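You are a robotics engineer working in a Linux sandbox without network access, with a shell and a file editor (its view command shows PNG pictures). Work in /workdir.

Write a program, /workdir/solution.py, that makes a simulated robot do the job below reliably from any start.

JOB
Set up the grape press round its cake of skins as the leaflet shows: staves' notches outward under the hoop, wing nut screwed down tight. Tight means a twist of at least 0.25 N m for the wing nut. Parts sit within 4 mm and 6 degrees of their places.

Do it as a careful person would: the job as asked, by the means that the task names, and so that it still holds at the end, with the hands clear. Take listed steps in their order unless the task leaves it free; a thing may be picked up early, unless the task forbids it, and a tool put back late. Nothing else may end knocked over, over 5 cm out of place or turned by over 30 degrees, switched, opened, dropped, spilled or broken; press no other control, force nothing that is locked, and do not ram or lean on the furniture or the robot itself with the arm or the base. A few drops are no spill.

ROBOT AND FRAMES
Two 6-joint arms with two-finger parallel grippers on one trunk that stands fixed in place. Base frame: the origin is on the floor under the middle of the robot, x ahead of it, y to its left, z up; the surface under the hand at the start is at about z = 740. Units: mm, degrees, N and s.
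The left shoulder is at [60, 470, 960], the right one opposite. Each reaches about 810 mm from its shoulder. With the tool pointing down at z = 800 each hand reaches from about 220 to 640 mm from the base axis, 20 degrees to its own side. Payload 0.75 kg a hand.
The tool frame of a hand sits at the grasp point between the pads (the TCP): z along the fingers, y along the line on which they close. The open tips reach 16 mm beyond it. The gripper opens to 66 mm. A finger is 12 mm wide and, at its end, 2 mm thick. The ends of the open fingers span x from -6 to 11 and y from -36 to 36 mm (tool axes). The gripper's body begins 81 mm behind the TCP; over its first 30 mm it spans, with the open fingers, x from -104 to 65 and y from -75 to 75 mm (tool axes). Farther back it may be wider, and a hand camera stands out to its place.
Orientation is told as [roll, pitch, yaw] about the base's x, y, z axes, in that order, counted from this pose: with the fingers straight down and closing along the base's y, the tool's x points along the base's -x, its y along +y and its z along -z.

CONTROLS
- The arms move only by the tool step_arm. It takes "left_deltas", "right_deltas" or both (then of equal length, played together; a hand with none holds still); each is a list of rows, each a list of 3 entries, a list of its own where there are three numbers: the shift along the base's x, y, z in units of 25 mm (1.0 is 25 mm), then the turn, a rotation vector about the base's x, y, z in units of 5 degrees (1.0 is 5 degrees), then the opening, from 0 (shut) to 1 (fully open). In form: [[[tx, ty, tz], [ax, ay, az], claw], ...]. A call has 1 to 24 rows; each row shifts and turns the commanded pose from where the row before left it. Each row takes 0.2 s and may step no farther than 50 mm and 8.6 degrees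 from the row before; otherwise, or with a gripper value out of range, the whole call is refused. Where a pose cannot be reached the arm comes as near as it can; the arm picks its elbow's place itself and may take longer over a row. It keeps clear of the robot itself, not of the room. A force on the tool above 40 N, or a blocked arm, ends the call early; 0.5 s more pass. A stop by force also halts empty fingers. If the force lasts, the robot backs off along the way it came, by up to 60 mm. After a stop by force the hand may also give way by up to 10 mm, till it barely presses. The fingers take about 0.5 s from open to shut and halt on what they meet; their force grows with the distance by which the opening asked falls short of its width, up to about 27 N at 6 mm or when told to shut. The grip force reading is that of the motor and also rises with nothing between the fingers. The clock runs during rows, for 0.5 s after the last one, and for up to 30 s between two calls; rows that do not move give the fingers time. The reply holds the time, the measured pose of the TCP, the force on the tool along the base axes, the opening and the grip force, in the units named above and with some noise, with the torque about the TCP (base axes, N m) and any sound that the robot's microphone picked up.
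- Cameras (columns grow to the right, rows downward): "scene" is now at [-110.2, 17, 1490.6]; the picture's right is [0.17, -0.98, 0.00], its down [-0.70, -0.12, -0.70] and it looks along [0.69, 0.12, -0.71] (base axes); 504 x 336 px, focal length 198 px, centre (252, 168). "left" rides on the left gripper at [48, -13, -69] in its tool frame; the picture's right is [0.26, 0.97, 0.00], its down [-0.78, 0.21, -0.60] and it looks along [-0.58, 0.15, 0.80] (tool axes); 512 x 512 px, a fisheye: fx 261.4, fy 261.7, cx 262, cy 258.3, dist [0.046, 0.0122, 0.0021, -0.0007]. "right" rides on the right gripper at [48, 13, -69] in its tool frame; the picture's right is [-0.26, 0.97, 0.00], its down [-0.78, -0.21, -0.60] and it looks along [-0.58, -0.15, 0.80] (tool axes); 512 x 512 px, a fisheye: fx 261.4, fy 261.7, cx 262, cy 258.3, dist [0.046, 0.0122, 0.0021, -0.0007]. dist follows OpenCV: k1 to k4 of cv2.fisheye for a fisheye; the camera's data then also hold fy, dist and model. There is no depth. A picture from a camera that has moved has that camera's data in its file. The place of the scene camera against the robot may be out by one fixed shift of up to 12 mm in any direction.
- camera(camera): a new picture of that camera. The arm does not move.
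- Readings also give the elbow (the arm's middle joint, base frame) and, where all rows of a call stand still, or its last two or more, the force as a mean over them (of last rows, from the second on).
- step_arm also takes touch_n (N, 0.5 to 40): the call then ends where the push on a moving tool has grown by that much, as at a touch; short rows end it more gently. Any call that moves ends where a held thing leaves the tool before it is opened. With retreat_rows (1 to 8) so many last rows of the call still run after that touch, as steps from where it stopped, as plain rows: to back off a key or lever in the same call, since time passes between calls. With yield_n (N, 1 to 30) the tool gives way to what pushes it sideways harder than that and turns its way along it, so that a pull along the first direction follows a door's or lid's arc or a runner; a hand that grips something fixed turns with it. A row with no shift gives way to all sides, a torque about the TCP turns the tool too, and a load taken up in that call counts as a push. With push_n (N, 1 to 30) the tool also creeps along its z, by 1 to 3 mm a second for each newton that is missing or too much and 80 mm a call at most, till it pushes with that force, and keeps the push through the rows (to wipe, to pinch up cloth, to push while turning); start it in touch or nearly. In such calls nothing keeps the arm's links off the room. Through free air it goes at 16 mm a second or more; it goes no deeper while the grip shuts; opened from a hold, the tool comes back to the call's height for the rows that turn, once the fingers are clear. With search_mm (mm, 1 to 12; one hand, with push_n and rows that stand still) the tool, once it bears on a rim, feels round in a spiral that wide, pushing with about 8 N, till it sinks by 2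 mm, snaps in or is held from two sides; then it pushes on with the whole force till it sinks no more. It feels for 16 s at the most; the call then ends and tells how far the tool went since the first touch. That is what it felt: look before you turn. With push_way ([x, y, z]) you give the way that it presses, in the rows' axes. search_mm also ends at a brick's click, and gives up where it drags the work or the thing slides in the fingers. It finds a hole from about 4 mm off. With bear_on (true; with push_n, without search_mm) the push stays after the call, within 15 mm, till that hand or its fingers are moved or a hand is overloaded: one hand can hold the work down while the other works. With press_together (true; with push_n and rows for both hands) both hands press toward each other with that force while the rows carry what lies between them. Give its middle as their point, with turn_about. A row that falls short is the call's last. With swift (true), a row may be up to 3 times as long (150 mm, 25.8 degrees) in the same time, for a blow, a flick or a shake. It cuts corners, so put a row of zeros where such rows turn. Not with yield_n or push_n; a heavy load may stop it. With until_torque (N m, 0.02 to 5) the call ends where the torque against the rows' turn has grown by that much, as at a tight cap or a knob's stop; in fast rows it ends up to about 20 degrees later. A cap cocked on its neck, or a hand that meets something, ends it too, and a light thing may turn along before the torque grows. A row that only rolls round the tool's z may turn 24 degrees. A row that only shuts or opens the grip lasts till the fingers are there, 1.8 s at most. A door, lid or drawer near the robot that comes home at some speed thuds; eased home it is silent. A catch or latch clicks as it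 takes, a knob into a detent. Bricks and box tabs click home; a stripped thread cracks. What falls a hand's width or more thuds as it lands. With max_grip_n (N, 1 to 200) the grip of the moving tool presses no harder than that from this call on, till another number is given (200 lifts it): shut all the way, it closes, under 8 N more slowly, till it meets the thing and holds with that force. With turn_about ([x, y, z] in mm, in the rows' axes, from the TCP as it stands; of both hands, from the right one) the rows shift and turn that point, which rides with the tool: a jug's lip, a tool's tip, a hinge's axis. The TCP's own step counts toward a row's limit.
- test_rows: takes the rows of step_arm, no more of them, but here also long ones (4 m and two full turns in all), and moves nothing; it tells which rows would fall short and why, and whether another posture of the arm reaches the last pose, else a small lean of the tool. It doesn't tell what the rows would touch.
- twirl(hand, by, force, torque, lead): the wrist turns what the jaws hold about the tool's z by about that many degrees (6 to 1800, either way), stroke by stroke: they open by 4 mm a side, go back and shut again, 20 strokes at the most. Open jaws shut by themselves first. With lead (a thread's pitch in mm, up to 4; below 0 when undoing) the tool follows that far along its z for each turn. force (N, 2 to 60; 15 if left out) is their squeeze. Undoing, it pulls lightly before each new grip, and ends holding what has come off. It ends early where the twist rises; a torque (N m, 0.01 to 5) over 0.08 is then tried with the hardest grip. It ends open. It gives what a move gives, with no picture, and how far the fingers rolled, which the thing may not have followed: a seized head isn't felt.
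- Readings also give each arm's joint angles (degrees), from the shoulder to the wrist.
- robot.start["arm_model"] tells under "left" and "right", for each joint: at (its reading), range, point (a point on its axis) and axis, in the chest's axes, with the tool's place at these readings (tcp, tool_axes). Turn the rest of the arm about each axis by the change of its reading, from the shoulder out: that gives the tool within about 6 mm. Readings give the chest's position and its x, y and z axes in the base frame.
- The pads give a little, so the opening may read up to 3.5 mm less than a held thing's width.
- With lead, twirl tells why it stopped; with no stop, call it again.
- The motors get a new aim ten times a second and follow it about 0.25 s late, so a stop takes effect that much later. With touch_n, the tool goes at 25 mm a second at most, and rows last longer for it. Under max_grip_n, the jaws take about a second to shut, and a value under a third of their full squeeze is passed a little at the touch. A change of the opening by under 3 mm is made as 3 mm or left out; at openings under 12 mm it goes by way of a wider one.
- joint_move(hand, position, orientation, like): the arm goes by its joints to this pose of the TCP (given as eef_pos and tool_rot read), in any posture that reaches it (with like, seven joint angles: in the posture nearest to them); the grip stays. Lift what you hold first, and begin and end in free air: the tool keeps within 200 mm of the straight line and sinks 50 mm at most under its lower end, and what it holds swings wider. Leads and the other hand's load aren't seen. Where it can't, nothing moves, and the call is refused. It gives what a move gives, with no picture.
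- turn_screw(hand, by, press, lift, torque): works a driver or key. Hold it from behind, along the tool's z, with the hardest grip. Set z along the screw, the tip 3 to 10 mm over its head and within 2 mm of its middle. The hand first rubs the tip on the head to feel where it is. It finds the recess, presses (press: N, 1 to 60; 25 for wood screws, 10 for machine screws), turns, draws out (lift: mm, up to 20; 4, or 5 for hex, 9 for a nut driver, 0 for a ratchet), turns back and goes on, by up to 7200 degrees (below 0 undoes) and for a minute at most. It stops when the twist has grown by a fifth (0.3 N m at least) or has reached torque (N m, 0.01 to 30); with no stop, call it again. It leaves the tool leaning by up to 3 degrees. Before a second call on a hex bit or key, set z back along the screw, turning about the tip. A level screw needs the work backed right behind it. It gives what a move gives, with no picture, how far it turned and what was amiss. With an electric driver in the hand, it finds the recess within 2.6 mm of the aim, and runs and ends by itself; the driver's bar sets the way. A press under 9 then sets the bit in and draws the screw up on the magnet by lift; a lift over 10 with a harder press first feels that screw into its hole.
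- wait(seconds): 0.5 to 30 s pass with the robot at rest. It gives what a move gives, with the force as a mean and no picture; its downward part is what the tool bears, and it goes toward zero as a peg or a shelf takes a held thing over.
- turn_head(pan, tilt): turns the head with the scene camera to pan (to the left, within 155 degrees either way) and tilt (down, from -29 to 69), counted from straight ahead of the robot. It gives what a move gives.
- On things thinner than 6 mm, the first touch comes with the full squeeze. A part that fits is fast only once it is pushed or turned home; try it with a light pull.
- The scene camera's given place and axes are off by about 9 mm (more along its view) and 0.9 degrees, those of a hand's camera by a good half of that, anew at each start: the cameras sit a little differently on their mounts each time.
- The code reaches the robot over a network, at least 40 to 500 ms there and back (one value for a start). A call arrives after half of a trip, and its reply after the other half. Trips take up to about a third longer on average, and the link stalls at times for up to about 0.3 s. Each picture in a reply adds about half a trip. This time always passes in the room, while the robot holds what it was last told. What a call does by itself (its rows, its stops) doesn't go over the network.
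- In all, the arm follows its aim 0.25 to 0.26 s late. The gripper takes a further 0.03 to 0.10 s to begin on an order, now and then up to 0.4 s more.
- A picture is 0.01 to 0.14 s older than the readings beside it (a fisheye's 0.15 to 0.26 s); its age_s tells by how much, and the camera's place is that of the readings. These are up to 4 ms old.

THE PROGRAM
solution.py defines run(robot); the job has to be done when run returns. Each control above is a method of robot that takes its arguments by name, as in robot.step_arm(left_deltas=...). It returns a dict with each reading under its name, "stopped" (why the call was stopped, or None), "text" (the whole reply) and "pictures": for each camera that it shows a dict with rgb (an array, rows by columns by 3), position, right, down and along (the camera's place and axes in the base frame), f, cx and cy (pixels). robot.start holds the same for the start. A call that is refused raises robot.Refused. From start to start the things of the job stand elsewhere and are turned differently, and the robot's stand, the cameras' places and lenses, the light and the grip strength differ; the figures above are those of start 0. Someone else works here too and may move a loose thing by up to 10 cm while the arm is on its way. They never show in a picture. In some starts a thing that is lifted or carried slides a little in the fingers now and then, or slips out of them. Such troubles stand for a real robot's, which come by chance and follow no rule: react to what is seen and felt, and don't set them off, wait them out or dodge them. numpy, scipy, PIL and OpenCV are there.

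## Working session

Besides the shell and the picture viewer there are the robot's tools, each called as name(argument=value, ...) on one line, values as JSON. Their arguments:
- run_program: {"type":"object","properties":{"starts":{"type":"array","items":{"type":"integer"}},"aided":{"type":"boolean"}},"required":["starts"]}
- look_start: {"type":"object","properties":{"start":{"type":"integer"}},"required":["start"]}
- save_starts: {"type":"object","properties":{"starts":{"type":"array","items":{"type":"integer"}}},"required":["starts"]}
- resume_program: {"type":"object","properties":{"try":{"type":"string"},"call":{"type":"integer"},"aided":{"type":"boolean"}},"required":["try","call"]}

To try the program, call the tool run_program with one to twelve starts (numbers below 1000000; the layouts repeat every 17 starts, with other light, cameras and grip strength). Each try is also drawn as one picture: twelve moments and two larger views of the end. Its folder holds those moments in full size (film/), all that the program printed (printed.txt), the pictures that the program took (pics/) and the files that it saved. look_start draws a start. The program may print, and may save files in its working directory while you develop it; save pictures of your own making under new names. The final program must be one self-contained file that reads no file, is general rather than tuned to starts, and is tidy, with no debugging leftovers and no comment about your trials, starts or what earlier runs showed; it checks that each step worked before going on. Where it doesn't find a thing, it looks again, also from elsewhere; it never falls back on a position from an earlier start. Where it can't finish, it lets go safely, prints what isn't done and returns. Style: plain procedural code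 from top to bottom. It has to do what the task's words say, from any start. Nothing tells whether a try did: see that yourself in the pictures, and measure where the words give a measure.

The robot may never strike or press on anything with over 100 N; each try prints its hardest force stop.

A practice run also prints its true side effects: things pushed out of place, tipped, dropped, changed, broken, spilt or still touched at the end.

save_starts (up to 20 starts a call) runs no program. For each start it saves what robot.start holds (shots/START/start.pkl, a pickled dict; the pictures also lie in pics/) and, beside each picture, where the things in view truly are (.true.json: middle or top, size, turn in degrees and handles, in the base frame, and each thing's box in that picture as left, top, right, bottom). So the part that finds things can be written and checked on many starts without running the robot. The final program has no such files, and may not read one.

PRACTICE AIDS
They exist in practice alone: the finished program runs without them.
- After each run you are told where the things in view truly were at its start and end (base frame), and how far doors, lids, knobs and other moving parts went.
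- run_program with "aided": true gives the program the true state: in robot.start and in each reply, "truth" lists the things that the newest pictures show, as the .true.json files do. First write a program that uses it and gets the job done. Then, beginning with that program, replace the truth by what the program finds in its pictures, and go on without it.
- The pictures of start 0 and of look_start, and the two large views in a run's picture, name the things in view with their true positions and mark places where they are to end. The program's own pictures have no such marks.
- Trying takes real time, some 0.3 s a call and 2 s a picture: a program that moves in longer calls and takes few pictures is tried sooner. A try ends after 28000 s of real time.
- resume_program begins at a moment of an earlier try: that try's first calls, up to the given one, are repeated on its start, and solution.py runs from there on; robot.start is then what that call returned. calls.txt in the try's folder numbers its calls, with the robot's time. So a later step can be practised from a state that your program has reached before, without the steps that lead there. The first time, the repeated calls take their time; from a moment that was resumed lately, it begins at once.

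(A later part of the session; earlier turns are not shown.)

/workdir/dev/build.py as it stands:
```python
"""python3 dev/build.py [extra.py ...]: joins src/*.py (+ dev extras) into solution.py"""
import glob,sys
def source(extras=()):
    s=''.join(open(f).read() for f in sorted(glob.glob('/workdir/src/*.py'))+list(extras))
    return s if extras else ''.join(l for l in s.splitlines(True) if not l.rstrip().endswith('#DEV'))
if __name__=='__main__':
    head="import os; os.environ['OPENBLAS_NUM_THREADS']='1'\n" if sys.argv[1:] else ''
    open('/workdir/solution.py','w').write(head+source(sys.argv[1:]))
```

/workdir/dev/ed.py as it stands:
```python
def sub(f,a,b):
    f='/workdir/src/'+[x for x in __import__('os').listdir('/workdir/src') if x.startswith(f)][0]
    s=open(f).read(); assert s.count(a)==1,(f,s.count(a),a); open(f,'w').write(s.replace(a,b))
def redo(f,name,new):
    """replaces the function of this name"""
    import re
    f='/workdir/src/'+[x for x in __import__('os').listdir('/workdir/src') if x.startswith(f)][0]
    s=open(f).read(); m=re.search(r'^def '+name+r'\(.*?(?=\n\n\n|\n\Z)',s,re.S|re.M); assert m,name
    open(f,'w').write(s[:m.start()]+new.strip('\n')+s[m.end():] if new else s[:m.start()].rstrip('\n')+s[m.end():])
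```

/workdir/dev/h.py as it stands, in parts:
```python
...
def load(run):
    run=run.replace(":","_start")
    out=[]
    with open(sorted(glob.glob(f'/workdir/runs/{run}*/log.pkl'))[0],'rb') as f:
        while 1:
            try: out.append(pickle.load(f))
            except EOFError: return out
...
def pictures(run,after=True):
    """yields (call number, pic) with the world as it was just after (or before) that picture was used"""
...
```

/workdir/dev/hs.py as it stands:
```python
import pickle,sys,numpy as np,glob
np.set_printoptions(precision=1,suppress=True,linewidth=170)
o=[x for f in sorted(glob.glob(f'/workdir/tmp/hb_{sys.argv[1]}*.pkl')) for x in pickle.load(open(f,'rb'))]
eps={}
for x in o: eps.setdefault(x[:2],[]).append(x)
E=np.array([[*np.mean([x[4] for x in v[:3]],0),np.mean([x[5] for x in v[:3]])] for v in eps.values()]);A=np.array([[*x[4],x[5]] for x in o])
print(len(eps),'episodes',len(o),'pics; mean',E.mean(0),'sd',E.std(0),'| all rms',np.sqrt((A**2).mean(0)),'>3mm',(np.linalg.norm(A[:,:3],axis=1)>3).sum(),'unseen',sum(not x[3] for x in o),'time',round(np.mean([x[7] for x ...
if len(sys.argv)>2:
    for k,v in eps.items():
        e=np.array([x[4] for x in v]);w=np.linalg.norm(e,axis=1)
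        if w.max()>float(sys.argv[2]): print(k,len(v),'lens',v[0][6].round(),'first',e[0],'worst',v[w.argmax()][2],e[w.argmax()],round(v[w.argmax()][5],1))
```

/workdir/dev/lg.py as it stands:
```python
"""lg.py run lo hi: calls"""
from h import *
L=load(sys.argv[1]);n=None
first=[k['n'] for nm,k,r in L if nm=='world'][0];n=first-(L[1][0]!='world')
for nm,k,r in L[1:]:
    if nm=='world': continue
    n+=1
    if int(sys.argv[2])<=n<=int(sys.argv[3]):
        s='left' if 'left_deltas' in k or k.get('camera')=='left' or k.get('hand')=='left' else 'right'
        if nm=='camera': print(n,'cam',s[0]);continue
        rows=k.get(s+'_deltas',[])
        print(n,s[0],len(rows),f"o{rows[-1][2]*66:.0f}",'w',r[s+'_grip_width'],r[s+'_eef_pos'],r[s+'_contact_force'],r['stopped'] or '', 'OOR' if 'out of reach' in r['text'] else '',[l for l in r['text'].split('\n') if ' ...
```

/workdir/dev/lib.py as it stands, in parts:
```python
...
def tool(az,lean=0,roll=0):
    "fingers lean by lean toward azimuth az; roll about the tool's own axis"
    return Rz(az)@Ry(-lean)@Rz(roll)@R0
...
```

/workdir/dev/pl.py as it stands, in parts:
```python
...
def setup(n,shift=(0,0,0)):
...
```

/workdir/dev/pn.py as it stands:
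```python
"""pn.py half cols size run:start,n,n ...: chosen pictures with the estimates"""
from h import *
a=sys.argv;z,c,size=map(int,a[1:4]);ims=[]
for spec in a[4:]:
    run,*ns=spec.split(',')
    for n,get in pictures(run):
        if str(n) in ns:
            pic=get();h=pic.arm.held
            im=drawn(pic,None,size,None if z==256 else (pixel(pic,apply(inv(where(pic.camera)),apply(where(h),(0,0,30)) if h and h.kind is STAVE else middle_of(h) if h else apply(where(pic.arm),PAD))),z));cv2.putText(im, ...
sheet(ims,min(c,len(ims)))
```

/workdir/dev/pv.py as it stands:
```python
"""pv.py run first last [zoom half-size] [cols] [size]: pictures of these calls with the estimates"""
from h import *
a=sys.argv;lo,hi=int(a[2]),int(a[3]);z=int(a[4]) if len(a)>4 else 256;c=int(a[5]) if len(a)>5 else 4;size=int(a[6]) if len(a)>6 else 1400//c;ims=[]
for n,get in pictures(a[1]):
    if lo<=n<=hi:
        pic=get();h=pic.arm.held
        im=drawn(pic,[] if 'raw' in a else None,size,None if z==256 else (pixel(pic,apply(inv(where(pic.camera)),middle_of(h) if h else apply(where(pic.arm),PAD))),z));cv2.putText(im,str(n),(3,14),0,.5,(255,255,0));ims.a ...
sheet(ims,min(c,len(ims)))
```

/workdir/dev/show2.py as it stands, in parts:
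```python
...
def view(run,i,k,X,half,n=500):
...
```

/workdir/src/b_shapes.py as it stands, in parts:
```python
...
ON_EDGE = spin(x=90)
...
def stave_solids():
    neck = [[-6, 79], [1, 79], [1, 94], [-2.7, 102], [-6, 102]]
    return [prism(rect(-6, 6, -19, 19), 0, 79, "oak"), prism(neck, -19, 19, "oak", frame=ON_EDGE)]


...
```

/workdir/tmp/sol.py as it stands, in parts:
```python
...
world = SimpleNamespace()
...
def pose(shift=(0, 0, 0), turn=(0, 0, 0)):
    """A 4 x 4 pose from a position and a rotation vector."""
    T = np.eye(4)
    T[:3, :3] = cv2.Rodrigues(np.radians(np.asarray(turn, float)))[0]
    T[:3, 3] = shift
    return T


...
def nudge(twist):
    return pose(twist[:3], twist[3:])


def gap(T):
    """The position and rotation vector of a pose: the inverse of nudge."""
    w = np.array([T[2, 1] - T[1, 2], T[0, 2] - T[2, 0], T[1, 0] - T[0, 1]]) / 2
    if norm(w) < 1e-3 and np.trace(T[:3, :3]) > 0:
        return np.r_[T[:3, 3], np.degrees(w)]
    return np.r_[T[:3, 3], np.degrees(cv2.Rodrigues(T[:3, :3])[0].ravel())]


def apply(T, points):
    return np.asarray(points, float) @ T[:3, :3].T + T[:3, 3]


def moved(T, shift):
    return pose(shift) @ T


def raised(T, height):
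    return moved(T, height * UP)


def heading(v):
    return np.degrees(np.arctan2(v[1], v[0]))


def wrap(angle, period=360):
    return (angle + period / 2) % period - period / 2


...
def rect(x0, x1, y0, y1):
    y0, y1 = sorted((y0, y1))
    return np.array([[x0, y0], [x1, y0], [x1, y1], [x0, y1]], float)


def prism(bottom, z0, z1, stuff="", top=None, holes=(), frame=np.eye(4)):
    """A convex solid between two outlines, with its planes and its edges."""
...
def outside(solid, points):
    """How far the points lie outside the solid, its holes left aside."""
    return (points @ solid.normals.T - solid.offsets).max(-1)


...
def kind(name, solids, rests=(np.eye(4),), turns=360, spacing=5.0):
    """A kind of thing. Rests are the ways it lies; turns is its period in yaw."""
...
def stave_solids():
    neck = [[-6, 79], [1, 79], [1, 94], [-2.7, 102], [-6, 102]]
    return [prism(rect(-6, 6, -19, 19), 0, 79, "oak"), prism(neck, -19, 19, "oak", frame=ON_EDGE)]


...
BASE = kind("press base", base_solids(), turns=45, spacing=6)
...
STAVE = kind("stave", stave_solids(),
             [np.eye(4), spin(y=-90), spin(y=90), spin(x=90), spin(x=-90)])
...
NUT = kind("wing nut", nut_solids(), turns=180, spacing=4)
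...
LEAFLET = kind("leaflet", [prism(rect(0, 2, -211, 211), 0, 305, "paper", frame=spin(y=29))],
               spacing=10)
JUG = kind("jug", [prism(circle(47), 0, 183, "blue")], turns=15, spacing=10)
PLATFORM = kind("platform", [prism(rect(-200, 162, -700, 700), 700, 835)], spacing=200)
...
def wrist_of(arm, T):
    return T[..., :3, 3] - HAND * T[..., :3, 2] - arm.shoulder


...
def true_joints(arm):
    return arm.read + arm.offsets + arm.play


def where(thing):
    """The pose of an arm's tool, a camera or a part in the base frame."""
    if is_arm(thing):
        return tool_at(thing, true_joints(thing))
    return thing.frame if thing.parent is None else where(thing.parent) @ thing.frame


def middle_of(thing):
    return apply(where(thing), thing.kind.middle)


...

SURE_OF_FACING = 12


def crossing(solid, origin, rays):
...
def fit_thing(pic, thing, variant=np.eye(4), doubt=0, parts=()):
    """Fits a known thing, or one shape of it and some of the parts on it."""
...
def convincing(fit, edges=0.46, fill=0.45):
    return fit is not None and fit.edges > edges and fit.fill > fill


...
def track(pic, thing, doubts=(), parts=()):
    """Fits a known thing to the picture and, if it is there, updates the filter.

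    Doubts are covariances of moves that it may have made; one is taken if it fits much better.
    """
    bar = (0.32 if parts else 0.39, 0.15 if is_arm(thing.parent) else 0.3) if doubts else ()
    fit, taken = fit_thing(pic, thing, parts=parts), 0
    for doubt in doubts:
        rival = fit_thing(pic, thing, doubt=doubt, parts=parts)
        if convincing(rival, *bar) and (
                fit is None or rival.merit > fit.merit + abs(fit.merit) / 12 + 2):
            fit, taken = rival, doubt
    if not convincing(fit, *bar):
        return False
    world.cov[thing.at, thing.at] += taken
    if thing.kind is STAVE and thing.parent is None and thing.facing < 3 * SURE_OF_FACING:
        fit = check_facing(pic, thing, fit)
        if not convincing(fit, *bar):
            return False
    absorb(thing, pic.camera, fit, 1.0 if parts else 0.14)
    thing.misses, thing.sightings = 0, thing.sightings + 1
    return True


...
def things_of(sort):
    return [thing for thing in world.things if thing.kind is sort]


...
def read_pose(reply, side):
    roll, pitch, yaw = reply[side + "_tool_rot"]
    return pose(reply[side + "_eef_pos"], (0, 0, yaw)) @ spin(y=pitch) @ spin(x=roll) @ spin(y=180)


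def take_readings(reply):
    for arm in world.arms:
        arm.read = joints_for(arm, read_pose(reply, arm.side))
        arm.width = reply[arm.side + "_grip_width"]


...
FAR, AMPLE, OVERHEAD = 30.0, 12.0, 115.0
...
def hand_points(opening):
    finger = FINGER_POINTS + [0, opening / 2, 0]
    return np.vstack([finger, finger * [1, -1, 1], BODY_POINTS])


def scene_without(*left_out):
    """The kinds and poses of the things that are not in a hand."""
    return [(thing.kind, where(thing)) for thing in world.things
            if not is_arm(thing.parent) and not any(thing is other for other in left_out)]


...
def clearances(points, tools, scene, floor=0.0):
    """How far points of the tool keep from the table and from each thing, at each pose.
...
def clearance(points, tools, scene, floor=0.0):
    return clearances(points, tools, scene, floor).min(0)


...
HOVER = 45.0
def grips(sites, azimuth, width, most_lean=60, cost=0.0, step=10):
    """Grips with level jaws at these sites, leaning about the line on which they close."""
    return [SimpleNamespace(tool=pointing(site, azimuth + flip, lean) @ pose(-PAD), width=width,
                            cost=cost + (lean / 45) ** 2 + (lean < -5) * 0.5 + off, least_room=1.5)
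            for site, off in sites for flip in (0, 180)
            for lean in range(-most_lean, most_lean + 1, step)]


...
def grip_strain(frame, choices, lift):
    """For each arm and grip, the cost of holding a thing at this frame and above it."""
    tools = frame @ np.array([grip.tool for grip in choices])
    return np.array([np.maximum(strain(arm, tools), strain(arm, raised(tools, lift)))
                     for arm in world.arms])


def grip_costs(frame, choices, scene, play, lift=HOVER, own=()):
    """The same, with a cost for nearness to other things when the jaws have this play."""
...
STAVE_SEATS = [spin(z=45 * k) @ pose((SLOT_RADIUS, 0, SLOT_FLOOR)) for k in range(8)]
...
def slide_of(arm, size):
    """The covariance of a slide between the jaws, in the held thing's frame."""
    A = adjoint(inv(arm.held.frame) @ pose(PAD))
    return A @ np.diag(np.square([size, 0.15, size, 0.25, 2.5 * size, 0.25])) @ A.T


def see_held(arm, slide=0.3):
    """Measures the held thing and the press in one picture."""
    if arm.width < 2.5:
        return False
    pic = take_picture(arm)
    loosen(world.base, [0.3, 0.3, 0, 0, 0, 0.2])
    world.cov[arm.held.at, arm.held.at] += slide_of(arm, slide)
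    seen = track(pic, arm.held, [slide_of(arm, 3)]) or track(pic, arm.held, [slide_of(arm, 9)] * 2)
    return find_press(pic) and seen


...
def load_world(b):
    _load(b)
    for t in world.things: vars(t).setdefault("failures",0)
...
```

```bash
cd /workdir/dev; cat > x1.py <<'E'
from h import *
for run,ns in (('033:38',(412,417,443)),('033:41',(268,274,279)),('033:48',(334,))):
  for n,get in pictures(run,False):
    if n in ns:
        pic=get();arm=pic.arm;h=arm.held;world.cov[h.at,h.at]+=slide_of(arm,.8)
        f0=fit_thing(pic,h);T0=inv(where(pic.camera))@where(h);print(run,n,'plain',round(f0.merit,1),f0.count,gap(inv(T0)@f0.view@pose((0,0,0))))
        o=[]
        for _ in range(14):
            C=slide_of(arm,3);d=world.dice.multivariate_normal(np.zeros(6),C)
            f=fit_thing(pic,h,nudge(d),slide_of(arm,2))
            if f: o.append((round(f.merit,1),f.count,gap(inv(T0)@f.view)))
        for x in sorted(o,key=lambda x:-x[0])[:4]: print('   ',*x)
E
python3 x1.py
```

```text
033:38 412 plain 49.7 158 [-0.6  0.   0.8  0.2  0.5  0.1]
    68.6 157 [-0.5  1.1  4.3 -2.1  0.8 -1. ]
    65.3 159 [-0.9  0.5  2.2 -3.5  0.8 -1.8]
    62.5 151 [ 0.2  8.2 -0.5  4.4  0.1 -0.9]
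    62.1 161 [-0.8  0.3  2.2 -3.3  0.9 -1.3]
033:38 417 plain 72.9 158 [-0.1  0.6  1.3  0.1  0.3 -0.5]
    76.2 159 [-0.1  0.8  1.8  0.2  0.2 -0.5]
    76.2 158 [-0.2  0.9  1.9  0.1  0.3 -0.7]
    74.9 158 [-0.1  0.7  1.7  0.   0.3 -0.2]
    74.7 157 [-0.1  0.8  1.9  0.2  0.3 -0.5]
033:38 443 plain 64.9 176 [-0.1 11.2 -0.3  5.5  0.1 -0.3]
    70.6 187 [ 0.4 18.3 -2.9 10.3 -0.2 -0.5]
    69.4 185 [ 0.3 17.9 -3.  10.1 -0.2 -0.5]
    68.6 175 [-0.3 12.1 -1.2  5.   0.3 -0.9]
    68.1 180 [ 0.1 14.  -0.3  7.1  0.1 -0.4]
033:41 268 plain 78.9 179 [-0.6 -0.8 -4.2  0.2  0.4 -0.1]
    89.0 193 [-2.1  2.9 -2.3  6.9  1.9  2. ]
    88.6 188 [-2.   2.4 -3.5  6.4  1.9  1.9]
    88.5 189 [-2.1  2.8 -2.2  6.8  1.9  2. ]
    87.8 189 [-2.1  2.8 -3.3  6.9  1.9  2. ]
033:41 274 plain 98.0 177 [ 0.2 -1.   0.3 -0.5 -0.2  0.2]
    103.2 162 [ 0.2 -1.3  5.7 -0.9 -0.3  0.4]
    98.4 164 [ 0.2 -1.2  3.9 -0.7 -0.2  0.4]
    98.2 166 [ 0.2 -1.3  3.9 -0.8 -0.3  0.4]
    98.0 165 [ 0.  -0.8  3.3 -0.3 -0.2  0.6]
033:41 279 plain 96.1 175 [-0.5 -1.2  0.6 -0.9  0.3 -0. ]
    98.7 174 [-0.8 -0.7  0.9 -0.4  0.4  0.4]
    96.7 180 [-0.6 -0.9 -0.5 -0.6  0.3 -0.2]
    96.0 183 [-0.5 -0.2 -3.7 -0.5  0.4 -0.2]
    95.6 172 [-0.5 -1.6  0.3 -1.4  0.2 -0.1]
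033:48 334 plain 55.2 168 [-1.7 -0.8 -1.   0.4  1.  -0.3]
    64.2 168 [-2.3  0.1 -4.3 -0.6  1.2 -0.3]
    63.8 171 [-2.2  0.2 -3.9 -0.4  1.2 -0.4]
    62.6 170 [-2.2  0.2 -3.4 -0.2  1.2 -0.4]
    62.3 168 [-2.3  0.3 -4.  -0.4  1.2 -0.3]
```

```bash
cd /workdir/dev; cp -r ../src ../tmp/src_033; python3 - <<'E'
from ed import *
sub('d','''        rival = fit_thing(pic, thing, doubt=doubt, parts=parts)
        if convincing(rival, *bar) and (
                fit is None or rival.merit > fit.merit + abs(fit.merit) / 12 + 2):
            fit, taken = rival, doubt
''','''        guess = world.dice.multivariate_normal(np.zeros(6), doubt) * (count > 0)
        rival = fit_thing(pic, thing, nudge(guess), doubt, parts)
        if convincing(rival, *bar) and rival.merit > least:
            fit, taken, least = rival, doubt, rival.merit
''')
sub('d','''    for doubt in doubts:
''','''    least = fit.merit + abs(fit.merit) * MG + 2 if fit else -np.inf
    for count, doubt in enumerate(doubts):
''')
sub('d','SURE_OF_FACING = 12\n','SURE_OF_FACING = 12\nimport os;MG=float(os.environ.get("MG",1/12));NS=int(os.environ.get("NS",1));TH=float(os.environ.get("TH",0))#DEV\n')
sub('i','[slide_of(arm, 3)]) or','[slide_of(arm, 3)] * NS) or')
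sub('b','''    return [prism(rect(-6, 6, -19, 19), 0, 79, "oak")''','''    import os;TH=float(os.environ.get("TH",0));neck=np.array(neck)+[[-TH,0],[TH,0],[TH,0],[TH,0],[-TH,0]]#DEV
    return [prism(rect(-6-TH, 6+TH, -19, 19), 0, 79, "oak")''')
E
cat > hbr.sh <<'E'
(python3 hb.py $1_1 stave 033:34 033:37 033:38 033:39 032:17 032:20 & python3 hb.py $1_2 stave 033:40 033:41 033:44 033:48 032:18; wait) 2>&1 | tail -5; python3 hs.py $1_ $2
E
TH=0.15 bash hbr.sh b; NS=5 MG=0.02 bash hbr.sh c 4
```

```text
89 episodes 438 pics; mean [0.1 0.  0.2 0.2] sd [0.7 1.5 2.2 0.7] | all rms [0.9 1.7 2.4 0.8] >3mm 74 unseen 0 time 0.28
89 episodes 438 pics; mean [ 0.  -0.2  1.2  0.4] sd [0.7 1.2 1.2 1. ] | all rms [1.4 1.6 3.1 1.7] >3mm 133 unseen 0 time 0.36
('033:38', 399) 38 lens [  8.  91. 141.] first [0.1 0.8 2.6] worst 430 [0.1 2.4 8.1] 0.7
('033:39', 95) 10 lens [-18.  92. 149.] first [-0.5  1.1  1.5] worst 110 [-0.5  3.1  2.6] 5.7
('032:17', 301) 3 lens [  6. -88. 120.] first [ 0.2 -1.4  0.7] worst 314 [ 1.2 -2.9 -5. ] 1.2
('033:40', 91) 32 lens [  7.  15. 180.] first [-3.3  2.4 -4.3] worst 149 [-5.6  2.7 -6.1] -0.9
('033:41', 239) 3 lens [  9.  92. 107.] first [0.6 1.9 2.3] worst 249 [ 0.1  2.2 13.4] 0.0
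('033:41', 268) 28 lens [  5. -70. 120.] first [ 0.9 -4.5 -7. ] worst 309 [ 0.5 -4.  11.9] 2.4
('033:41', 381) 13 lens [ 10. -32. 173.] first [-2.5  3.2 -1.9] worst 383 [-2.5  3.2 -1.9] 0.5
('033:44', 115) 3 lens [-28.  72. 153.] first [-0.3  2.   3.8] worst 123 [-2.   4.8  1.2] 2.1
('033:48', 243) 3 lens [ 10. -98. 129.] first [-0.8 -2.3  0.9] worst 248 [-0.3 -1.6  4.2] 1.2
```

```bash
cd /workdir/dev; cat > hs.py <<'E'
import pickle,sys,numpy as np,glob
np.set_printoptions(precision=1,suppress=True,linewidth=170)
o=[x for f in sorted(glob.glob(f'/workdir/tmp/hb_{sys.argv[1]}*.pkl')) for x in pickle.load(open(f,'rb'))]
eps={}
for x in o: eps.setdefault(x[:2],[]).append(x)
def row(x): return [x[4][0],x[4][1]*np.sign(x[6][1]),x[4][2],x[5]]
E=np.array([row(v[min(1,len(v)-1)]) for v in eps.values()]);A=np.array([row(x) for x in o])
print(sys.argv[1],len(eps),'2nd pic: median',np.median(E,0),'p70',np.quantile(abs(E),.7,0),'p93',np.quantile(abs(E),.93,0),'| all p93',np.quantile(abs(A),.93,0),'>4mm',(np.linalg.norm(A[:,:3],axis=1)>4).sum(),'unseen',sum(not x[3] for x in o),'t',round(np.mean([x[7] for x in o]),2))
if len(sys.argv)>2:
    for k,v in eps.items():
        e=np.array([x[4] for x in v]);w=np.linalg.norm(e,axis=1)
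        if w.max()>float(sys.argv[2]): print(k,len(v),'lens',v[0][6].round(),'first',e[0],'worst',v[w.argmax()][2],e[w.argmax()],round(v[w.argmax()][5],1))
E
python3 hs.py a; python3 hs.py b_ 4; python3 hs.py c_; TH=0.1 NS=3 bash hbr.sh d 4
```

```text
a 89 2nd pic: median [0.1 0.5 1.4 0.1] p70 [0.5 1.1 2.  0.9] p93 [1.1 2.1 2.7 1.6] | all p93 [3.1 3.2 4.  2.2] >4mm 64 unseen 0 t 0.28
b_ 89 2nd pic: median [ 0.2 -0.8  0.3  0. ] p70 [0.7 1.5 0.9 0.8] p93 [1.2 2.2 1.8 1.6] | all p93 [1.6 2.9 3.9 1.6] >4mm 45 unseen 0 t 0.28
('033:39', 218) 3 lens [ 14.  18. 196.] first [-1.7 -0.5 -5.4] worst 224 [-0.9  0.2 -6. ] -0.6
('032:17', 222) 3 lens [  5. -88. 119.] first [ 0.5  0.1 -6.9] worst 225 [ 0.5  0.1 -6.9] 0.2
('033:40', 91) 32 lens [ 13.  14. 180.] first [-1.8  0.9 -0.1] worst 123 [-0.7  0.9 -8.6] -0.8
('033:41', 268) 28 lens [  5. -72. 115.] first [ 0.7 -3.2 -1.6] worst 325 [ 0.2 -2.8  3.6] 1.4
('033:41', 381) 13 lens [  9. -31. 174.] first [-3.1  4.  -3.1] worst 383 [-3.1  4.  -3.1] 0.2
('033:44', 115) 3 lens [-16.  53. 157.] first [ 1.4 -0.8 15.5] worst 129 [-5.   9.2 20.9] 1.8
('033:44', 370) 3 lens [ 13.  26. 182.] first [ 0.1 -1.2 -2.1] worst 381 [-1.1 -1.9 -4. ] -0.6
c_ 89 2nd pic: median [0.1 0.4 1.4 0.1] p70 [0.5 1.2 1.9 0.8] p93 [1.3 2.4 2.7 1.6] | all p93 [3.1 3.1 5.2 3.6] >4mm 72 unseen 0 t 0.36
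d_ 89 2nd pic: median [ 0.1 -0.3  0.6  0.1] p70 [0.7 1.2 1.2 0.9] p93 [1.1 1.8 1.9 1.7] | all p93 [3.1 2.9 4.7 2. ] >4mm 63 unseen 0 t 0.33
('033:38', 399) 38 lens [  7.  90. 147.] first [-0.3 -0.5 -1.9] worst 426 [-0.4  4.8  3.7] -4.0
('033:40', 91) 32 lens [  7.  15. 181.] first [-3.5  2.1 -5.6] worst 192 [-5.2  1.8 -9.3] -0.3
('033:41', 268) 28 lens [  5. -71. 117.] first [ 0.7 -3.5 -3.4] worst 303 [ 0.3 -3.3  4.6] 2.2
('033:41', 381) 13 lens [ 10. -31. 174.] first [-2.9  3.7 -2.8] worst 383 [-2.9  3.7 -2.8] 0.3
('033:44', 115) 3 lens [-25.  66. 158.] first [ 0.8 -0.2  5.5] worst 117 [ 0.8 -0.2  5.5] 0.1
```

```bash
cd /workdir/dev; python3 - <<'E'
from ed import *
import shutil
shutil.copy('../tmp/src_033/d_vision.py','../src/d_vision.py');shutil.copy('../tmp/src_033/i_handle.py','../src/i_handle.py');shutil.copy('../tmp/src_033/b_shapes.py','../src/b_shapes.py')
sub('b','''    neck = [[-6, 79], [1, 79], [1, 94], [-2.7, 102], [-6, 102]]
    return [prism(rect(-6, 6, -19, 19), 0, 79, "oak"), prism(neck, -19, 19, "oak", frame=ON_EDGE)]''','''    neck = [[-6.09, 79], [1.09, 79], [1.09, 94], [-2.6, 102], [-6.09, 102]]
    return [prism(rect(-6.09, 6.09, -19, 19), 0, 79, "oak"),
            prism(neck, -19, 19, "oak", frame=ON_EDGE)]''')
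E
cat pl.py; cat ../tmp/pl.txt | cut -c1-230
```

```text
from h import *
L0=load('012_start17')[0][2]
def setup(n,shift=(0,0,0)):
    truth,edge,B,found=pickle.load(open(f'tmp/lay{n}.pkl','rb'));begin(SimpleNamespace(start=L0));world.table_edge=edge
    for t in truth:
        k=NAMES.get(t['name'])
        if k is BASE: world.base.frame=pose((*t['centre'][:2],TABLE),(0,0,wrap(t['yaw'],90)));continue
        if k is None or k is RACK: continue
        R=spin(z=t['yaw'])@(spin(y=-90) if t['centre'][2]<750 and k is STAVE else np.eye(4))
        T=pose(t['centre'])@R@pose(-k.middle);T[2,3]=round(T[2,3]) if k is STAVE else TABLE
        world.things.append(new_thing(k,T))
    for name,T in found:
        if name in ('leaflet','rack','jug'): world.things.append(new_thing(KINDS[name],T))
    world.base.frame=moved(world.base.frame,shift)
def desc(g): return f"{g.width:.0f}/{np.degrees(np.arccos(-g.tool[2,2])):.0f}"
def fill(sort,seats):
    out=''
    for _ in range(5):
        p=plan_move(sort,seats)
        if p is None:
            a=seat_costs(sort,seats,sort.grips).min()
            return out+('NOSEAT' if a==np.inf else 'NOPICK')
        out+=f"{p.arm.side[0]}{desc(p.grip)}"+(f"t{p.turn}" if p.turn and sort is not PLATE else '')
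        if p.spot is None:
            c=seat_costs(sort,seats,[p.grip])[:,p.side,0];p.thing.frame,p.thing.parent=seats[c.argmin()],world.base
            return out+f"={p.cost:.0f}"
        p.thing.frame=p.spot;out+='>'
    return out+'LOOP'
if __name__=='__main__':
  for n in map(int,sys.argv[1:]):
    setup(n);t0=time.time()
    o=[f"{k}:"+fill(STAVE,[STAVE_SEATS[k]]) for k in (0,1,7,2,6,3,5,4)]
    o+=['|',fill(HOOP,all_turns(HOOP_SEAT,180))]+['|']+[fill(BOARD,[s]) for s in BOARD_SEATS]+['|']+[fill(BLOCK,all_turns(s,180)) for s in BLOCK_SEATS]+['|',fill(PLATE,all_turns(PLATE_SEAT,20)),fill(NUT,all_turns(NUT_SEAT,20))]
    print(n,where(world.base)[:2,3],' '.join(o),f"{time.time()-t0:.0f}s",flush=True)
0 [419.   3.] 0:l7/50=3 1:l7/40=4 7:l7/0>r7/30=3 2:l7/30t15=5 6:l7/40=3 3:r7/40=4 5:l7/30=3 4:l7/40=6 | r5/20t180=2 | r14/20>l14/20=5 r14/20=6 | r24/30=3 r24/30=3 | r34/30=2 l32/20=2 36s
1 [451. -44.] 0:r7/40=3 1:l7/30=3 7:l7/0>r7/30=3 2:l7/30=3 6:l38/20>r7/40=2 3:l38/40=7 5:l7/40>l7/40=3 4:l38/50t-30=12 | r5/15=2 | r14/20=5 r14/20=4 | r24/30=3 r24/10=5 | r34/25=2 l32/40t-15=5 116s
2 [367.  -8.] 0:r7/40=2 1:l7/30=3 7:l7/0>r7/30=3 2:l7/40=2 6:l7/30=4 3:l7/20=3 5:l7/20=3 4:l7/20=4 | r5/5=1 | r14/20=5 r14/20t15=7 | r24/20=3 r24/10=4 | r34/20=2 r32/20=2 98s
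3 [474. -27.] 0:l7/50=4 1:l7/30=3 7:r7/30=3 2:l7/30=3 6:l7/0>r7/40=2 3:l38/30=6 5:l7/40=3 4:l38/50=6 | r5/20=2 | r14/20=7 r14/0>r14/20=4 | r24/40=4 r24/10=4 | r34/30=2 l32/40=3 81s
4 [500. -39.] 0:l7/0>r7/50=3 1:l7/40=3 7:l7/0>r7/30=2 2:l7/40=3 6:l7/60=6 3:l38/40=6 5:l7/40=3 4:l7/40>r7/20=3 | r5/30t180=2 | r14/20>l14/30=6 r14/20=5 | r24/30=3 r24/30=3 | r34/35=2 l32/45t30=8 59s
5 [522.  55.] 0:l7/50=5 1:l7/30=3 7:l7/0>r7/40=3 2:l7/30=3 6:l7/40=4 3:l7/20=4 5:l7/30=4 4:l7/20=5 | r5/0t180>l5/35=3 | r14/20>l14/20=5 r14/50t15=12 | r24/0>l24/40=4 r24/40=6 | r34/50=4 l32/25=3 66s
6 [474. -84.] 0:r7/20=5 1:l7/40=3 7:l7/0>r7/30=3 2:l7/50=3 6:l7/0>r7/40=2 3:l7/40>r7/30=3 5:l7/40>r7/40=2 4:NOPICK | r5/0=2 | r14/20=4 r14/20=5 | r24/30=4 r24/40t30>r24/30=3 | r34/20=2 NOPICK 62s
7 [499. -86.] 0:l7/0>r7/50=3 1:l7/40=3 7:l7/0>r7/30=2 2:r7/50=4 6:l7/20>r7/40=2 3:l38/40=5 5:l7/50=5 4:l7/40=6 | r5/15=2 | r14/20=7 r14/20=6 | r24/30=3 r24/10=4 | r34/25=2 l32/50t15=6 53s
8 [415.  -8.] 0:l7/40=3 1:l7/30=3 7:r7/40t-15=8 2:l7/30=3 6:l7/50=4 3:l7/20=3 5:l7/30=3 4:l7/30=4 | r5/20t180=2 | r14/20=5 r14/40>r14/20=4 | r24/30=4 r24/10=4 | r34/25=2 l32/30=2 34s
9 [535.  10.] 0:NOSEAT 1:l7/40=3 7:r7/40=3 2:l7/40=2 6:r38/50t15=8 3:r7/40=3 5:l7/40=3 4:l38/50t15=7 | r5/40t180=3 | r14/10>l14/30=6 r14/30>r14/40=7 | r24/50=6 r24/40t15=9 | r34/45=3 l32/35=3 26s
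10 [483.  46.] 0:l7/30=3 1:l7/30=3 7:r7/40=3 2:l7/30=4 6:l7/50=5 3:l7/20=3 5:l7/30=5 4:l38/90=11 | r5/35=3 | r14/50t-15=11 r14/30=6 | r24/50t-15=9 r24/30t-15=8 | r34/35=4 l32/30=2 22s
11 [435. -90.] 0:r7/40=2 1:l7/40=3 7:r7/20=3 2:r7/30=3 6:r7/50=5 3:l38/40=6 5:l7/40=4 4:l38/50=7 | r5/0=1 | r14/20=4 r14/20=5 | r24/30=3 r24/30=4 | r34/15=2 l32/35=4 23s
12 [461. -22.] 0:r7/40=3 1:l7/30=3 7:l7/0>r7/30=3 2:l7/40=2 6:l7/50t15=8 3:l38/30=7 5:l7/30=3 4:l38/30=7 | r5/20=2 | r14/30=7 r14/20=5 | r24/30t15=5 r24/40t-15=8 | r34/30=2 l32/35=4 33s
13 [ 474. -107.] 0:r7/30=3 1:l7/40=3 7:r7/30=4 2:l7/50=5 6:r7/40t-15=5 3:l38/40=5 5:l7/50t-15=8 4:l7/40=6 | r5/0=1 | r14/20t-15=8 r14/20=5 | r24/30=3 r24/30=4 | r34/20=2 l32/50t30=9 29s
14 [508. -42.] 0:r7/50t-15=6 1:l7/40=3 7:r7/30=3 2:l7/40=3 6:r38/50=5 3:l38/40=6 5:l7/40=4 4:l7/30=6 | r5/25=2 | r14/30=6 r14/20=6 | r24/30=4 r24/10=5 | r34/35=2 l32/40=4 24s
15 [421. -38.] 0:r7/40=3 1:l7/30=2 7:r7/20=3 2:l7/30=2 6:r7/20=7 3:l7/20=4 5:l7/40=3 4:l7/20t15=5 | r5/5=2 | r14/20=5 r14/20=5 | r24/30=3 r24/30=3 | r34/20=2 l32/35=2 35s
16 [420. 103.] 0:l7/30=3 1:l7/30=3 7:l7/10=6 2:l7/40=3 6:l7/40=3 3:l7/20=3 5:l7/30=3 4:l7/20=4 | r5/40t180=3 | r14/20>l14/20=4 r14/50t-15>l14/20=4 | r24/50=4 r24/30=4 | r34/40=3 l32/10=3 42s
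```

```bash
cd /workdir; grep -h -A1 "wing nut" runs/033_start38/out.txt runs/033_start41/out.txt | cut -c1-120; cat > dev/x2.py <<'E'
from pl import *
setup(6)
st=min(things_of(STAVE),key=lambda t:norm(middle_of(t)[:2]-[644,-35]));nut=things_of(NUT)[0]
print([(t.kind.name,middle_of(t)[:2].round(),round(heading(where(t)[:3,0]))) for t in world.things if norm(middle_of(t)[:2]-[640,-60])<200])
def tab(thing,site,width,azs,leans,play=22):
    T=where(thing);sc=scene_without(thing)
    for az in azs:
        G=[g for g in grips([(site,0)],az,width,90,step=5) ]
        c=grip_costs(T,G,sc,play);s=grip_strain(T,G,HOVER)
        o=[]
        for side in (0,1):
            i=c[side].argmin();j=np.flatnonzero(np.isfinite(s[side]))
            o.append(f"{'lr'[side]}: reach {[round(np.degrees(np.arccos(-G[k].tool[2,2]))) for k in j][:1]} n{len(j)} best {c[side,i]:.1f} lean {np.degrees(np.arccos(-G[i].tool[2,2])):.0f}")
        print('  az',az,'world',round(wrap(az+heading(T[:3,0]),180)),*o)
print('stave alone');tab(st,(-2.5,0,91),7,range(0,180,15),0)
print('nut alone');tab(nut,(0,0,11),32,range(0,180,15),0)
for k in (0,1,7,2,6,3,5):
    t=[t for t in things_of(STAVE) if t.parent is None and t is not st][0];t.frame,t.parent=STAVE_SEATS[k],world.base
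print('stave, 7 in');tab(st,(-2.5,0,91),7,range(0,180,15),0)
print('nut, 7 in');tab(nut,(0,0,11),32,range(0,180,15),0)
E
python3 dev/x2.py | grep -v "inf.*inf"
```

```text
[904 2016s] wing nut left 32.2 lean 45.0 turn 30 cost 8.0  [623.8 190.6 756.7]
[920 2049s]   pick False 30.9 [-0.1  0.   0.6 -0.  -0.   0. ]
--
[932 2076s] wing nut right 32.2 lean 30.0 turn 0 cost 3.1  [324.4 -29.9 757. ]
[948 2111s]   pick True 31.5 [ 0.3 -0.  -0.2  0.   0.1 -0.2]
--
[766 1389s] wing nut left 32.2 lean 50.0 turn 15 cost 6.2  [624.1 223.6 756.9]
[786 1423s]   pick True 30.8 [ 1.4  1.6  1.5 11.6  0.2  9.4]
[('press base', array([474., -84.]), -2), ('stave', array([585.,  94.]), 31), ('stave', array([648., 112.]), 65), ('stave', array([644., -39.]), 52), ('half board', array([ 594., -246.]), -74), ('wing nut', array([ 623., -111.]), -115), ('leaflet', array([ 768., -175.]), -1)]
stave alone
  az 0 world 52 l: reach [] n0 best inf lean 90 r: reach [45] n10 best 2.4 lean 50
  az 15 world 67 l: reach [] n0 best inf lean 90 r: reach [55] n9 best 3.3 lean 65
  az 165 world 37 l: reach [] n0 best inf lean 90 r: reach [45] n2 best 2.9 lean 45
nut alone
stave, 7 in
  az 0 world 52 l: reach [] n0 best inf lean 90 r: reach [45] n10 best 5.2 lean 45
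nut, 7 in
```

```bash
cd /workdir; cat > dev/x2.py <<'E'
from pl import *
setup(6)
nut=things_of(NUT)[0];T=where(nut);sc=scene_without(nut);arm=world.arms[1]
print(where(things_of(LEAFLET)[0])[:3,3])
for az in (0,165,150,135):
  for lean in (20,30,40,50):
    for g in grips([((0,0,11),0)],az,32,50):
        t=T@g.tool
        if abs(np.degrees(np.arccos(-t[2,2]))-lean)<1 and np.isfinite(grip_strain(T,[g],HOVER)[1,0]):
            c=np.min([clearances(hand_points(54),raised(t,h)[None],sc,8)[:,0] for h in (0,14,30,45)],0)
            print(az,lean,grip_strain(T,[g],HOVER)[1].round(1),[(s[0].name[:5],round(x,1)) for s,x in zip(sc+[(PLATFORM,),(JUG,)],c) if x<5],'own',clearance(hand_points(54),t[None],[(NUT,T)],FAR))
setup(9);print(where(things_of(LEAFLET)[0])[:3,3])
for name,sh in (('0',0),('-15',-15),('-25',-25)):
  B=moved(where(world.base),(sh,0,0));T=B@STAVE_SEATS[0];o=[]
  for az,w,site in ((90,7,(-2.5,0,91)),(0,38,(-2.5,0,88))):
    G=grips([(site,0)],az,w,90,step=5);s=grip_strain(T,G,40);c=grip_costs(T,G,[(BASE,B)]+scene_without(world.base),4,40)
    for side in (0,1): o+=[(w,'lr'[side],sorted({round(np.degrees(np.arccos(-G[k].tool[2,2]))) for k in np.flatnonzero(np.isfinite(s[side]))}),c[side].min().round(1))]
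  print(name,o)
E
python3 dev/x2.py
```

```text
[ 692.5 -173.3  741.2]
0 40 [1.5] [('press', np.float64(-2.1)), ('half ', np.float64(-2.3))] own [9.8]
0 40 [1.6] [('press', np.float64(-0.9))] own [10.]
0 50 [1.1] [('press', np.float64(-2.2)), ('half ', np.float64(-2.5)), ('jug', np.float64(-4.9))] own [-4.9]
0 50 [1.2] [('press', np.float64(-2.3)), ('half ', np.float64(2.6))] own [10.]
165 30 [1.8] [('press', np.float64(-3.6))] own [8.5]
165 30 [1.7] [('press', np.float64(-3.9))] own [8.4]
165 40 [1.2] [('press', np.float64(-3.4))] own [8.6]
165 40 [1.2] [('press', np.float64(-6.0)), ('half ', np.float64(2.1))] own [8.1]
165 50 [1.6] [('press', np.float64(-5.1)), ('half ', np.float64(2.5))] own [8.2]
165 50 [1.6] [('press', np.float64(-6.1)), ('half ', np.float64(-1.5)), ('jug', np.float64(-4.9))] own [-4.9]
150 30 [1.5] [('press', np.float64(-3.1))] own [5.4]
150 40 [1.6] [('press', np.float64(-6.1))] own [5.3]
135 30 [1.7] [('press', np.float64(-1.2))] own [2.8]
135 30 [2.1] [('press', np.float64(-2.0))] own [2.8]
135 40 [1.3] [('press', np.float64(-5.1))] own [2.9]
135 40 [1.4] [('press', np.float64(-6.0))] own [2.8]
[744.4  54.5 741.2]
0 [(7, 'l', [], np.float64(inf)), (7, 'r', [], np.float64(inf)), (38, 'l', [55, 60, 65, 70, 75], np.float64(inf)), (38, 'r', [], np.float64(inf))]
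-15 [(7, 'l', [60], np.float64(3.6)), (7, 'r', [], np.float64(inf)), (38, 'l', [50, 55, 60, 65, 70, 75, 80], np.float64(inf)), (38, 'r', [60, 65, 70], np.float64(inf))]
-25 [(7, 'l', [55, 60, 65, 70, 75], np.float64(2.8)), (7, 'r', [], np.float64(inf)), (38, 'l', [45, 50, 55, 60, 65, 70, 75, 80, 85], np.float64(inf)), (38, 'r', [55, 60, 65, 70, 75], np.float64(inf))]
```

```bash
cd /workdir/dev; grep -h -B2 "set down False" ../runs/033_start4[04]/out.txt | cut -c1-140 | grep -v entry; python3 pn.py 130 5 300 033:44,688,691,694,697,773,776,779,782 033:40,192,199,539,560,564,567,570
```

```text
[192 423s]   set down False [ 308. -240.]
[192 423s]   set down False [ 308. -240.]
[199 451s]   before release [-0.5  0.3  3.  -0.1 -0.1  0. ] [-0.4  0.1  2. ]
[202 454s]   set down False [ 308. -240.]
--
[560 1116s]   pick True 37.3 [  4.4   0.4  -7.9   2.6 -13.1   0.1]
[567 1134s]   before release [ 0.4  1.   2.2 -0.   0.1 -0.1] [-4.1  0.4  2.2]
[570 1137s]   set down False [ 548. -300.]
--
[688 1740s]   pick True 36.8 [-0.9 -0.2  0.7 -0.1 -0.1 -0.1]
[694 1755s]   before release [ -1.2 -12.4  62.4  -2.5  -0.6  -2.1] [1.1 4.7 1. ]
[697 1760s]   set down False [296. -90.]
--
[773 2005s]   pick True 36.8 [ 0.4  0.1 -0.1 -0.9  0.4 -0.2]
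[779 2023s]   before release [-2.3 -7.3 33.1 -1.3 -1.1  0.7] [-0.6  3.6  3.3]
[782 2028s]   set down False [296.  30.]
```

```bash
cd /workdir/dev; python3 lg.py 033:44 688 697 | cut -c1-200;  python3 lg.py 033:44 774 780 | cut -c1-200
```

```text
688 cam r
689 r 24 o0 w 36.8 [295.1, -42.9, 887.8] [1.4, 5.3, -2.9]   
690 r 11 o0 w 36.8 [285.2, -76.2, 873.0] [0.7, 4.8, 0.6]   
691 cam r
692 r 6 o0 w 36.8 [285.1, -76.3, 873.1] [0.1, 5.0, 1.5]  OOR 
693 cam r
694 r 7 o0 w 36.8 [285.1, -76.5, 873.1] [1.1, 4.7, 1.0]  OOR 
695 r 3 o58 w 57.8 [285.1, -76.4, 873.2] [0.0, -0.9, 1.8]   
696 r 7 o58 w 57.8 [285.5, -76.5, 917.6] [-0.1, -0.5, -3.7]   
697 cam r
774 l 24 o0 w 36.8 [369.4, 105.4, 972.7] [2.3, -3.6, -0.6]   
775 l 22 o0 w 36.8 [285.3, 32.9, 852.4] [-0.1, 3.5, 1.6]   
776 cam l
777 l 4 o0 w 36.8 [284.9, 31.3, 847.9] [0.0, 4.2, 3.4]  OOR 
778 cam l
779 l 4 o0 w 36.8 [284.9, 31.0, 848.0] [-0.6, 3.6, 3.3]  OOR 
780 l 3 o58 w 57.8 [284.9, 31.0, 848.1] [1.1, 1.3, 0.9]   
```

View /workdir/tmp/a.png

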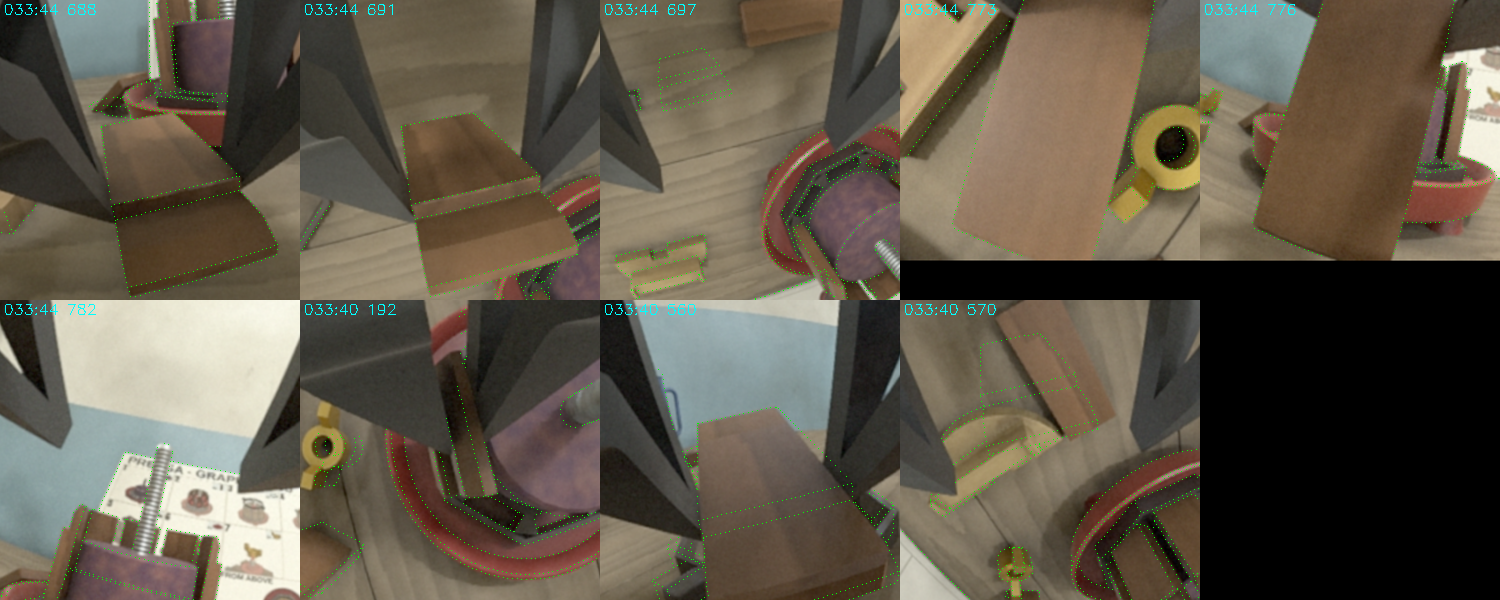

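```bash
cd /workdir/dev; cat > x3.py <<'E'
from h import *
for run in ['032:17','032:18','032:20','032:21']+[f'033:{s}' for s in (34,37,38,39,40,41,44,48)]:
  L=load(run);n=0;W=None;last=-9
  for name,k,r in L:
    if name=='world': n=k['n'];W=r or W;continue
    if name=='step_arm' and ('out of reach' in r['text'] or r['stopped']) and 'until_torque' not in k:
        if n-last>4:
            load_world(W);arm=world.arms['right_deltas' in k];take_readings(r);T=read_pose(r,arm.side);P=apply(T,hand_points(arm.width))
            d=outside(PLATFORM.solids[0],P);w=wrist_of(arm,T)+arm.shoulder
            print(run,n+1,arm.side,T[:3,3].round(),'wrist',w.round(),'near',P[d.argmin()].round(),d.min().round(),'q',arm.read.round(),[l for l in r['text'].split('\n') if 'reach' in l or 'stopped' in l][0][:150])
        last=n
E
python3 x3.py
```

```text
032:20 262 left [ 440.   89. 1059.] wrist [ 403.  182. 1231.] near [ 406.  119. 1080.] 245.0 q [ 40.  18.  72.  15.  64. -24.] stopped in row 11 (left hand): the held thing left the tool; the commanded pose is now the measured one
033:34 354 right [ 386. -192.  802.] wrist [ 345. -162.  995.] near [ 290. -202.  889.] 128.0 q [ 47.  29. 103. -20.  48. 111.] stopped in row 6 (right hand): the held thing left the tool; the commanded pose is now the measured one
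033:34 690 right [ 503. -286.  816.] wrist [ 404. -249.  986.] near [ 349. -259.  997.] 187.0 q [ 33.  28. 106. -48.  35.  97.] stopped in row 7 (right hand): the held thing left the tool; the commanded pose is now the measured one
033:38 143 left [404. 113. 879.] wrist [ 404.  105. 1078.] near [335. 119. 969.] 173.0 q [47. 34. 75. -2. 73. 18.] stopped in row 6 (left hand): the held thing left the tool; the commanded pose is now the measured one
033:38 167 left [320. -33. 933.] wrist [ 305.   29. 1122.] near [288. -11. 964.] 129.0 q [61. 32. 69.  6. 60. -9.] stopped in row 11 (left hand): the held thing left the tool; the commanded pose is now the measured one
033:38 254 left [518. 337. 884.] wrist [ 578.  451. 1037.] near [465. 394. 964.] 303.0 q [   2.   41.   72.   36.   88. -120.] stopped in row 7 (left hand): the held thing left the tool; the commanded pose is now the measured one
033:40 520 right [ 308. -228.  816.] wrist [ 202. -165.  974.] near [ 184. -157.  842.] 22.0 q [ 65.  21. 124. -51.  53. -33.] right hand out of reach, approached as far as the arm can: row 23 (row 23: the arm would meet the robot's body; short by 4.0 mm and 2.0 degrees)
033:40 531 right [ 299. -250.  806.] wrist [ 212. -198.  978.] near [ 172. -181.  846.] 11.0 q [ 61.  17. 129. -46.  45. -52.] right hand out of reach, approached as far as the arm can: row 1 (row 1: the arm would meet the robot's body; short by 11.0 mm and 2.0 degrees)
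033:40 595 right [294. -25. 854.] wrist [ 97. -29. 881.] near [161.   4. 840.] 5.0 q [ 85.  47.  95. -90.  80. 142.] right hand out of reach, approached as far as the arm can: row 2 (row 2: the arm would meet the robot's body; short by 7.0 mm and 0.0 degrees)
033:40 613 right [304. -33. 882.] wrist [ 308. -132. 1055.] near [ 233. -104.  933.] 98.0 q [ 54.  22. 101.  31.  38. -63.] stopped in row 6 (right hand): the held thing left the tool; the commanded pose is now the measured one
033:44 531 left [268.  69. 824.] wrist [154.  25. 982.] near [139.  34. 824.] -11.0 q [ 78.  35.  94. -42.  65. -52.] left hand out of reach, approached as far as the arm can: row 4 (row 4: the arm would meet the robot's body; short by 5.0 mm and 1.0 degrees)
033:44 596 left [488. 268. 803.] wrist [ 502.  241. 1000.] near [415. 241. 883.] 253.0 q [ 27.  40.  80.  -5.  67. 151.] stopped in row 7 (left hand): the held thing left the tool; the commanded pose is now the measured one
033:44 667 left [297.  99. 824.] wrist [187.  43. 980.] near [164.  47. 832.] 2.0 q [ 73.  34.  96. -42.  65. -50.] left hand out of reach, approached as far as the arm can: row 10 (row 10: the arm would meet the robot's body; short by 13.0 mm and 4.0 degrees)
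033:44 672 right [267.  56. 815.] wrist [151.  35. 977.] near [133.  53. 819.] -16.0 q [ 80.  45.  75. -43.  54. -88.] right hand out of reach, approached as far as the arm can: row 17 (row 17: the arm would meet the robot's body; short by 5.0 mm and 1.0 degrees)
033:44 692 right [285. -76. 873.] wrist [112. -80. 973.] near [151. -84. 829.] -6.0 q [ 82.  28. 110. -75.  63. -43.] right hand out of reach, approached as far as the arm can: row 1 (row 1: the arm would meet the robot's body; short by 23.0 mm and 2.0 degrees)
033:44 777 left [285.  31. 848.] wrist [ 89.  33. 885.] near [166.   1. 837.] 4.0 q [ 86.  46.  97. -87.  79. 141.] left hand out of reach, approached as far as the arm can: row 2 (row 2: the arm would meet the robot's body; short by 10.0 mm and 1.0 degrees)
```

```bash
cd /workdir/dev; python3 lg.py 033:44 914 924 | cut -c1-120; python3 pv.py 033:44 914 924 256 4 380; cat > x4.py <<'E'
from h import *
for n,get in pictures('033:44'):
    if 914<=n<=924:
        pic=get();a=pic.arm;print(n,a.side,where(a)[:3,3],where(a)[:3,2],'q',true_joints(a).round(),'off',a.offsets,[ (t.kind.name,middle_of(t).round()) for t in world.things if t.kind is BASE])
E
python3 x4.py
```

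```text
914 l 3 o66 w 65.8 [535.2, 192.3, 887.4] [-5.2, 0.8, 1.5]   
915 cam l
916 l 24 o66 w 65.8 [295.5, 393.4, 1082.3] [2.3, -1.1, 2.6]   
917 l 9 o66 w 65.8 [244.4, 436.9, 1088.9] [2.7, -0.4, 2.2]   
918 r 22 o66 w 65.8 [216.4, -139.4, 881.5] [0.8, -0.3, 2.0]   
919 r 3 o66 w 65.8 [216.1, -139.4, 881.3] [-0.4, 0.7, 2.3]   
920 cam r
921 r 17 o66 w 65.0 [455.7, -3.5, 868.2] [-11.6, -10.1, 2.7]   
922 r 3 o66 w 65.0 [455.9, -3.5, 868.2] [-10.6, -8.8, 2.7]   
923 cam r
924 r 15 o66 w 65.8 [444.4, -58.6, 870.5] [1.4, 0.5, 1.6]   
915 left [535.9 195.2 889.3] [-0.2 -0.8 -0.5] q [  12.   48.   67.   60.   80. -126.] off [-0.4  0.  -0.1  0.3  0.8 -0.4] [('press base', array([483.,  47., 848.]))]
920 right [ 214.3 -139.2  884.8] [-0.2  0.2 -1. ] q [ 57.   7. 118.  19.  51. -28.] off [-0.4 -0.3 -0.   1.3  0.4 -2.7] [('press base', array([483.,  47., 848.]))]
923 right [455.   -3.8 871.1] [ 0.2  0.4 -0.9] q [ 48.  41.  67.   6.  48. -53.] off [-0.4 -0.3 -0.   1.3  0.4 -2.7] [('press base', array([493.,  50., 848.]))]
```

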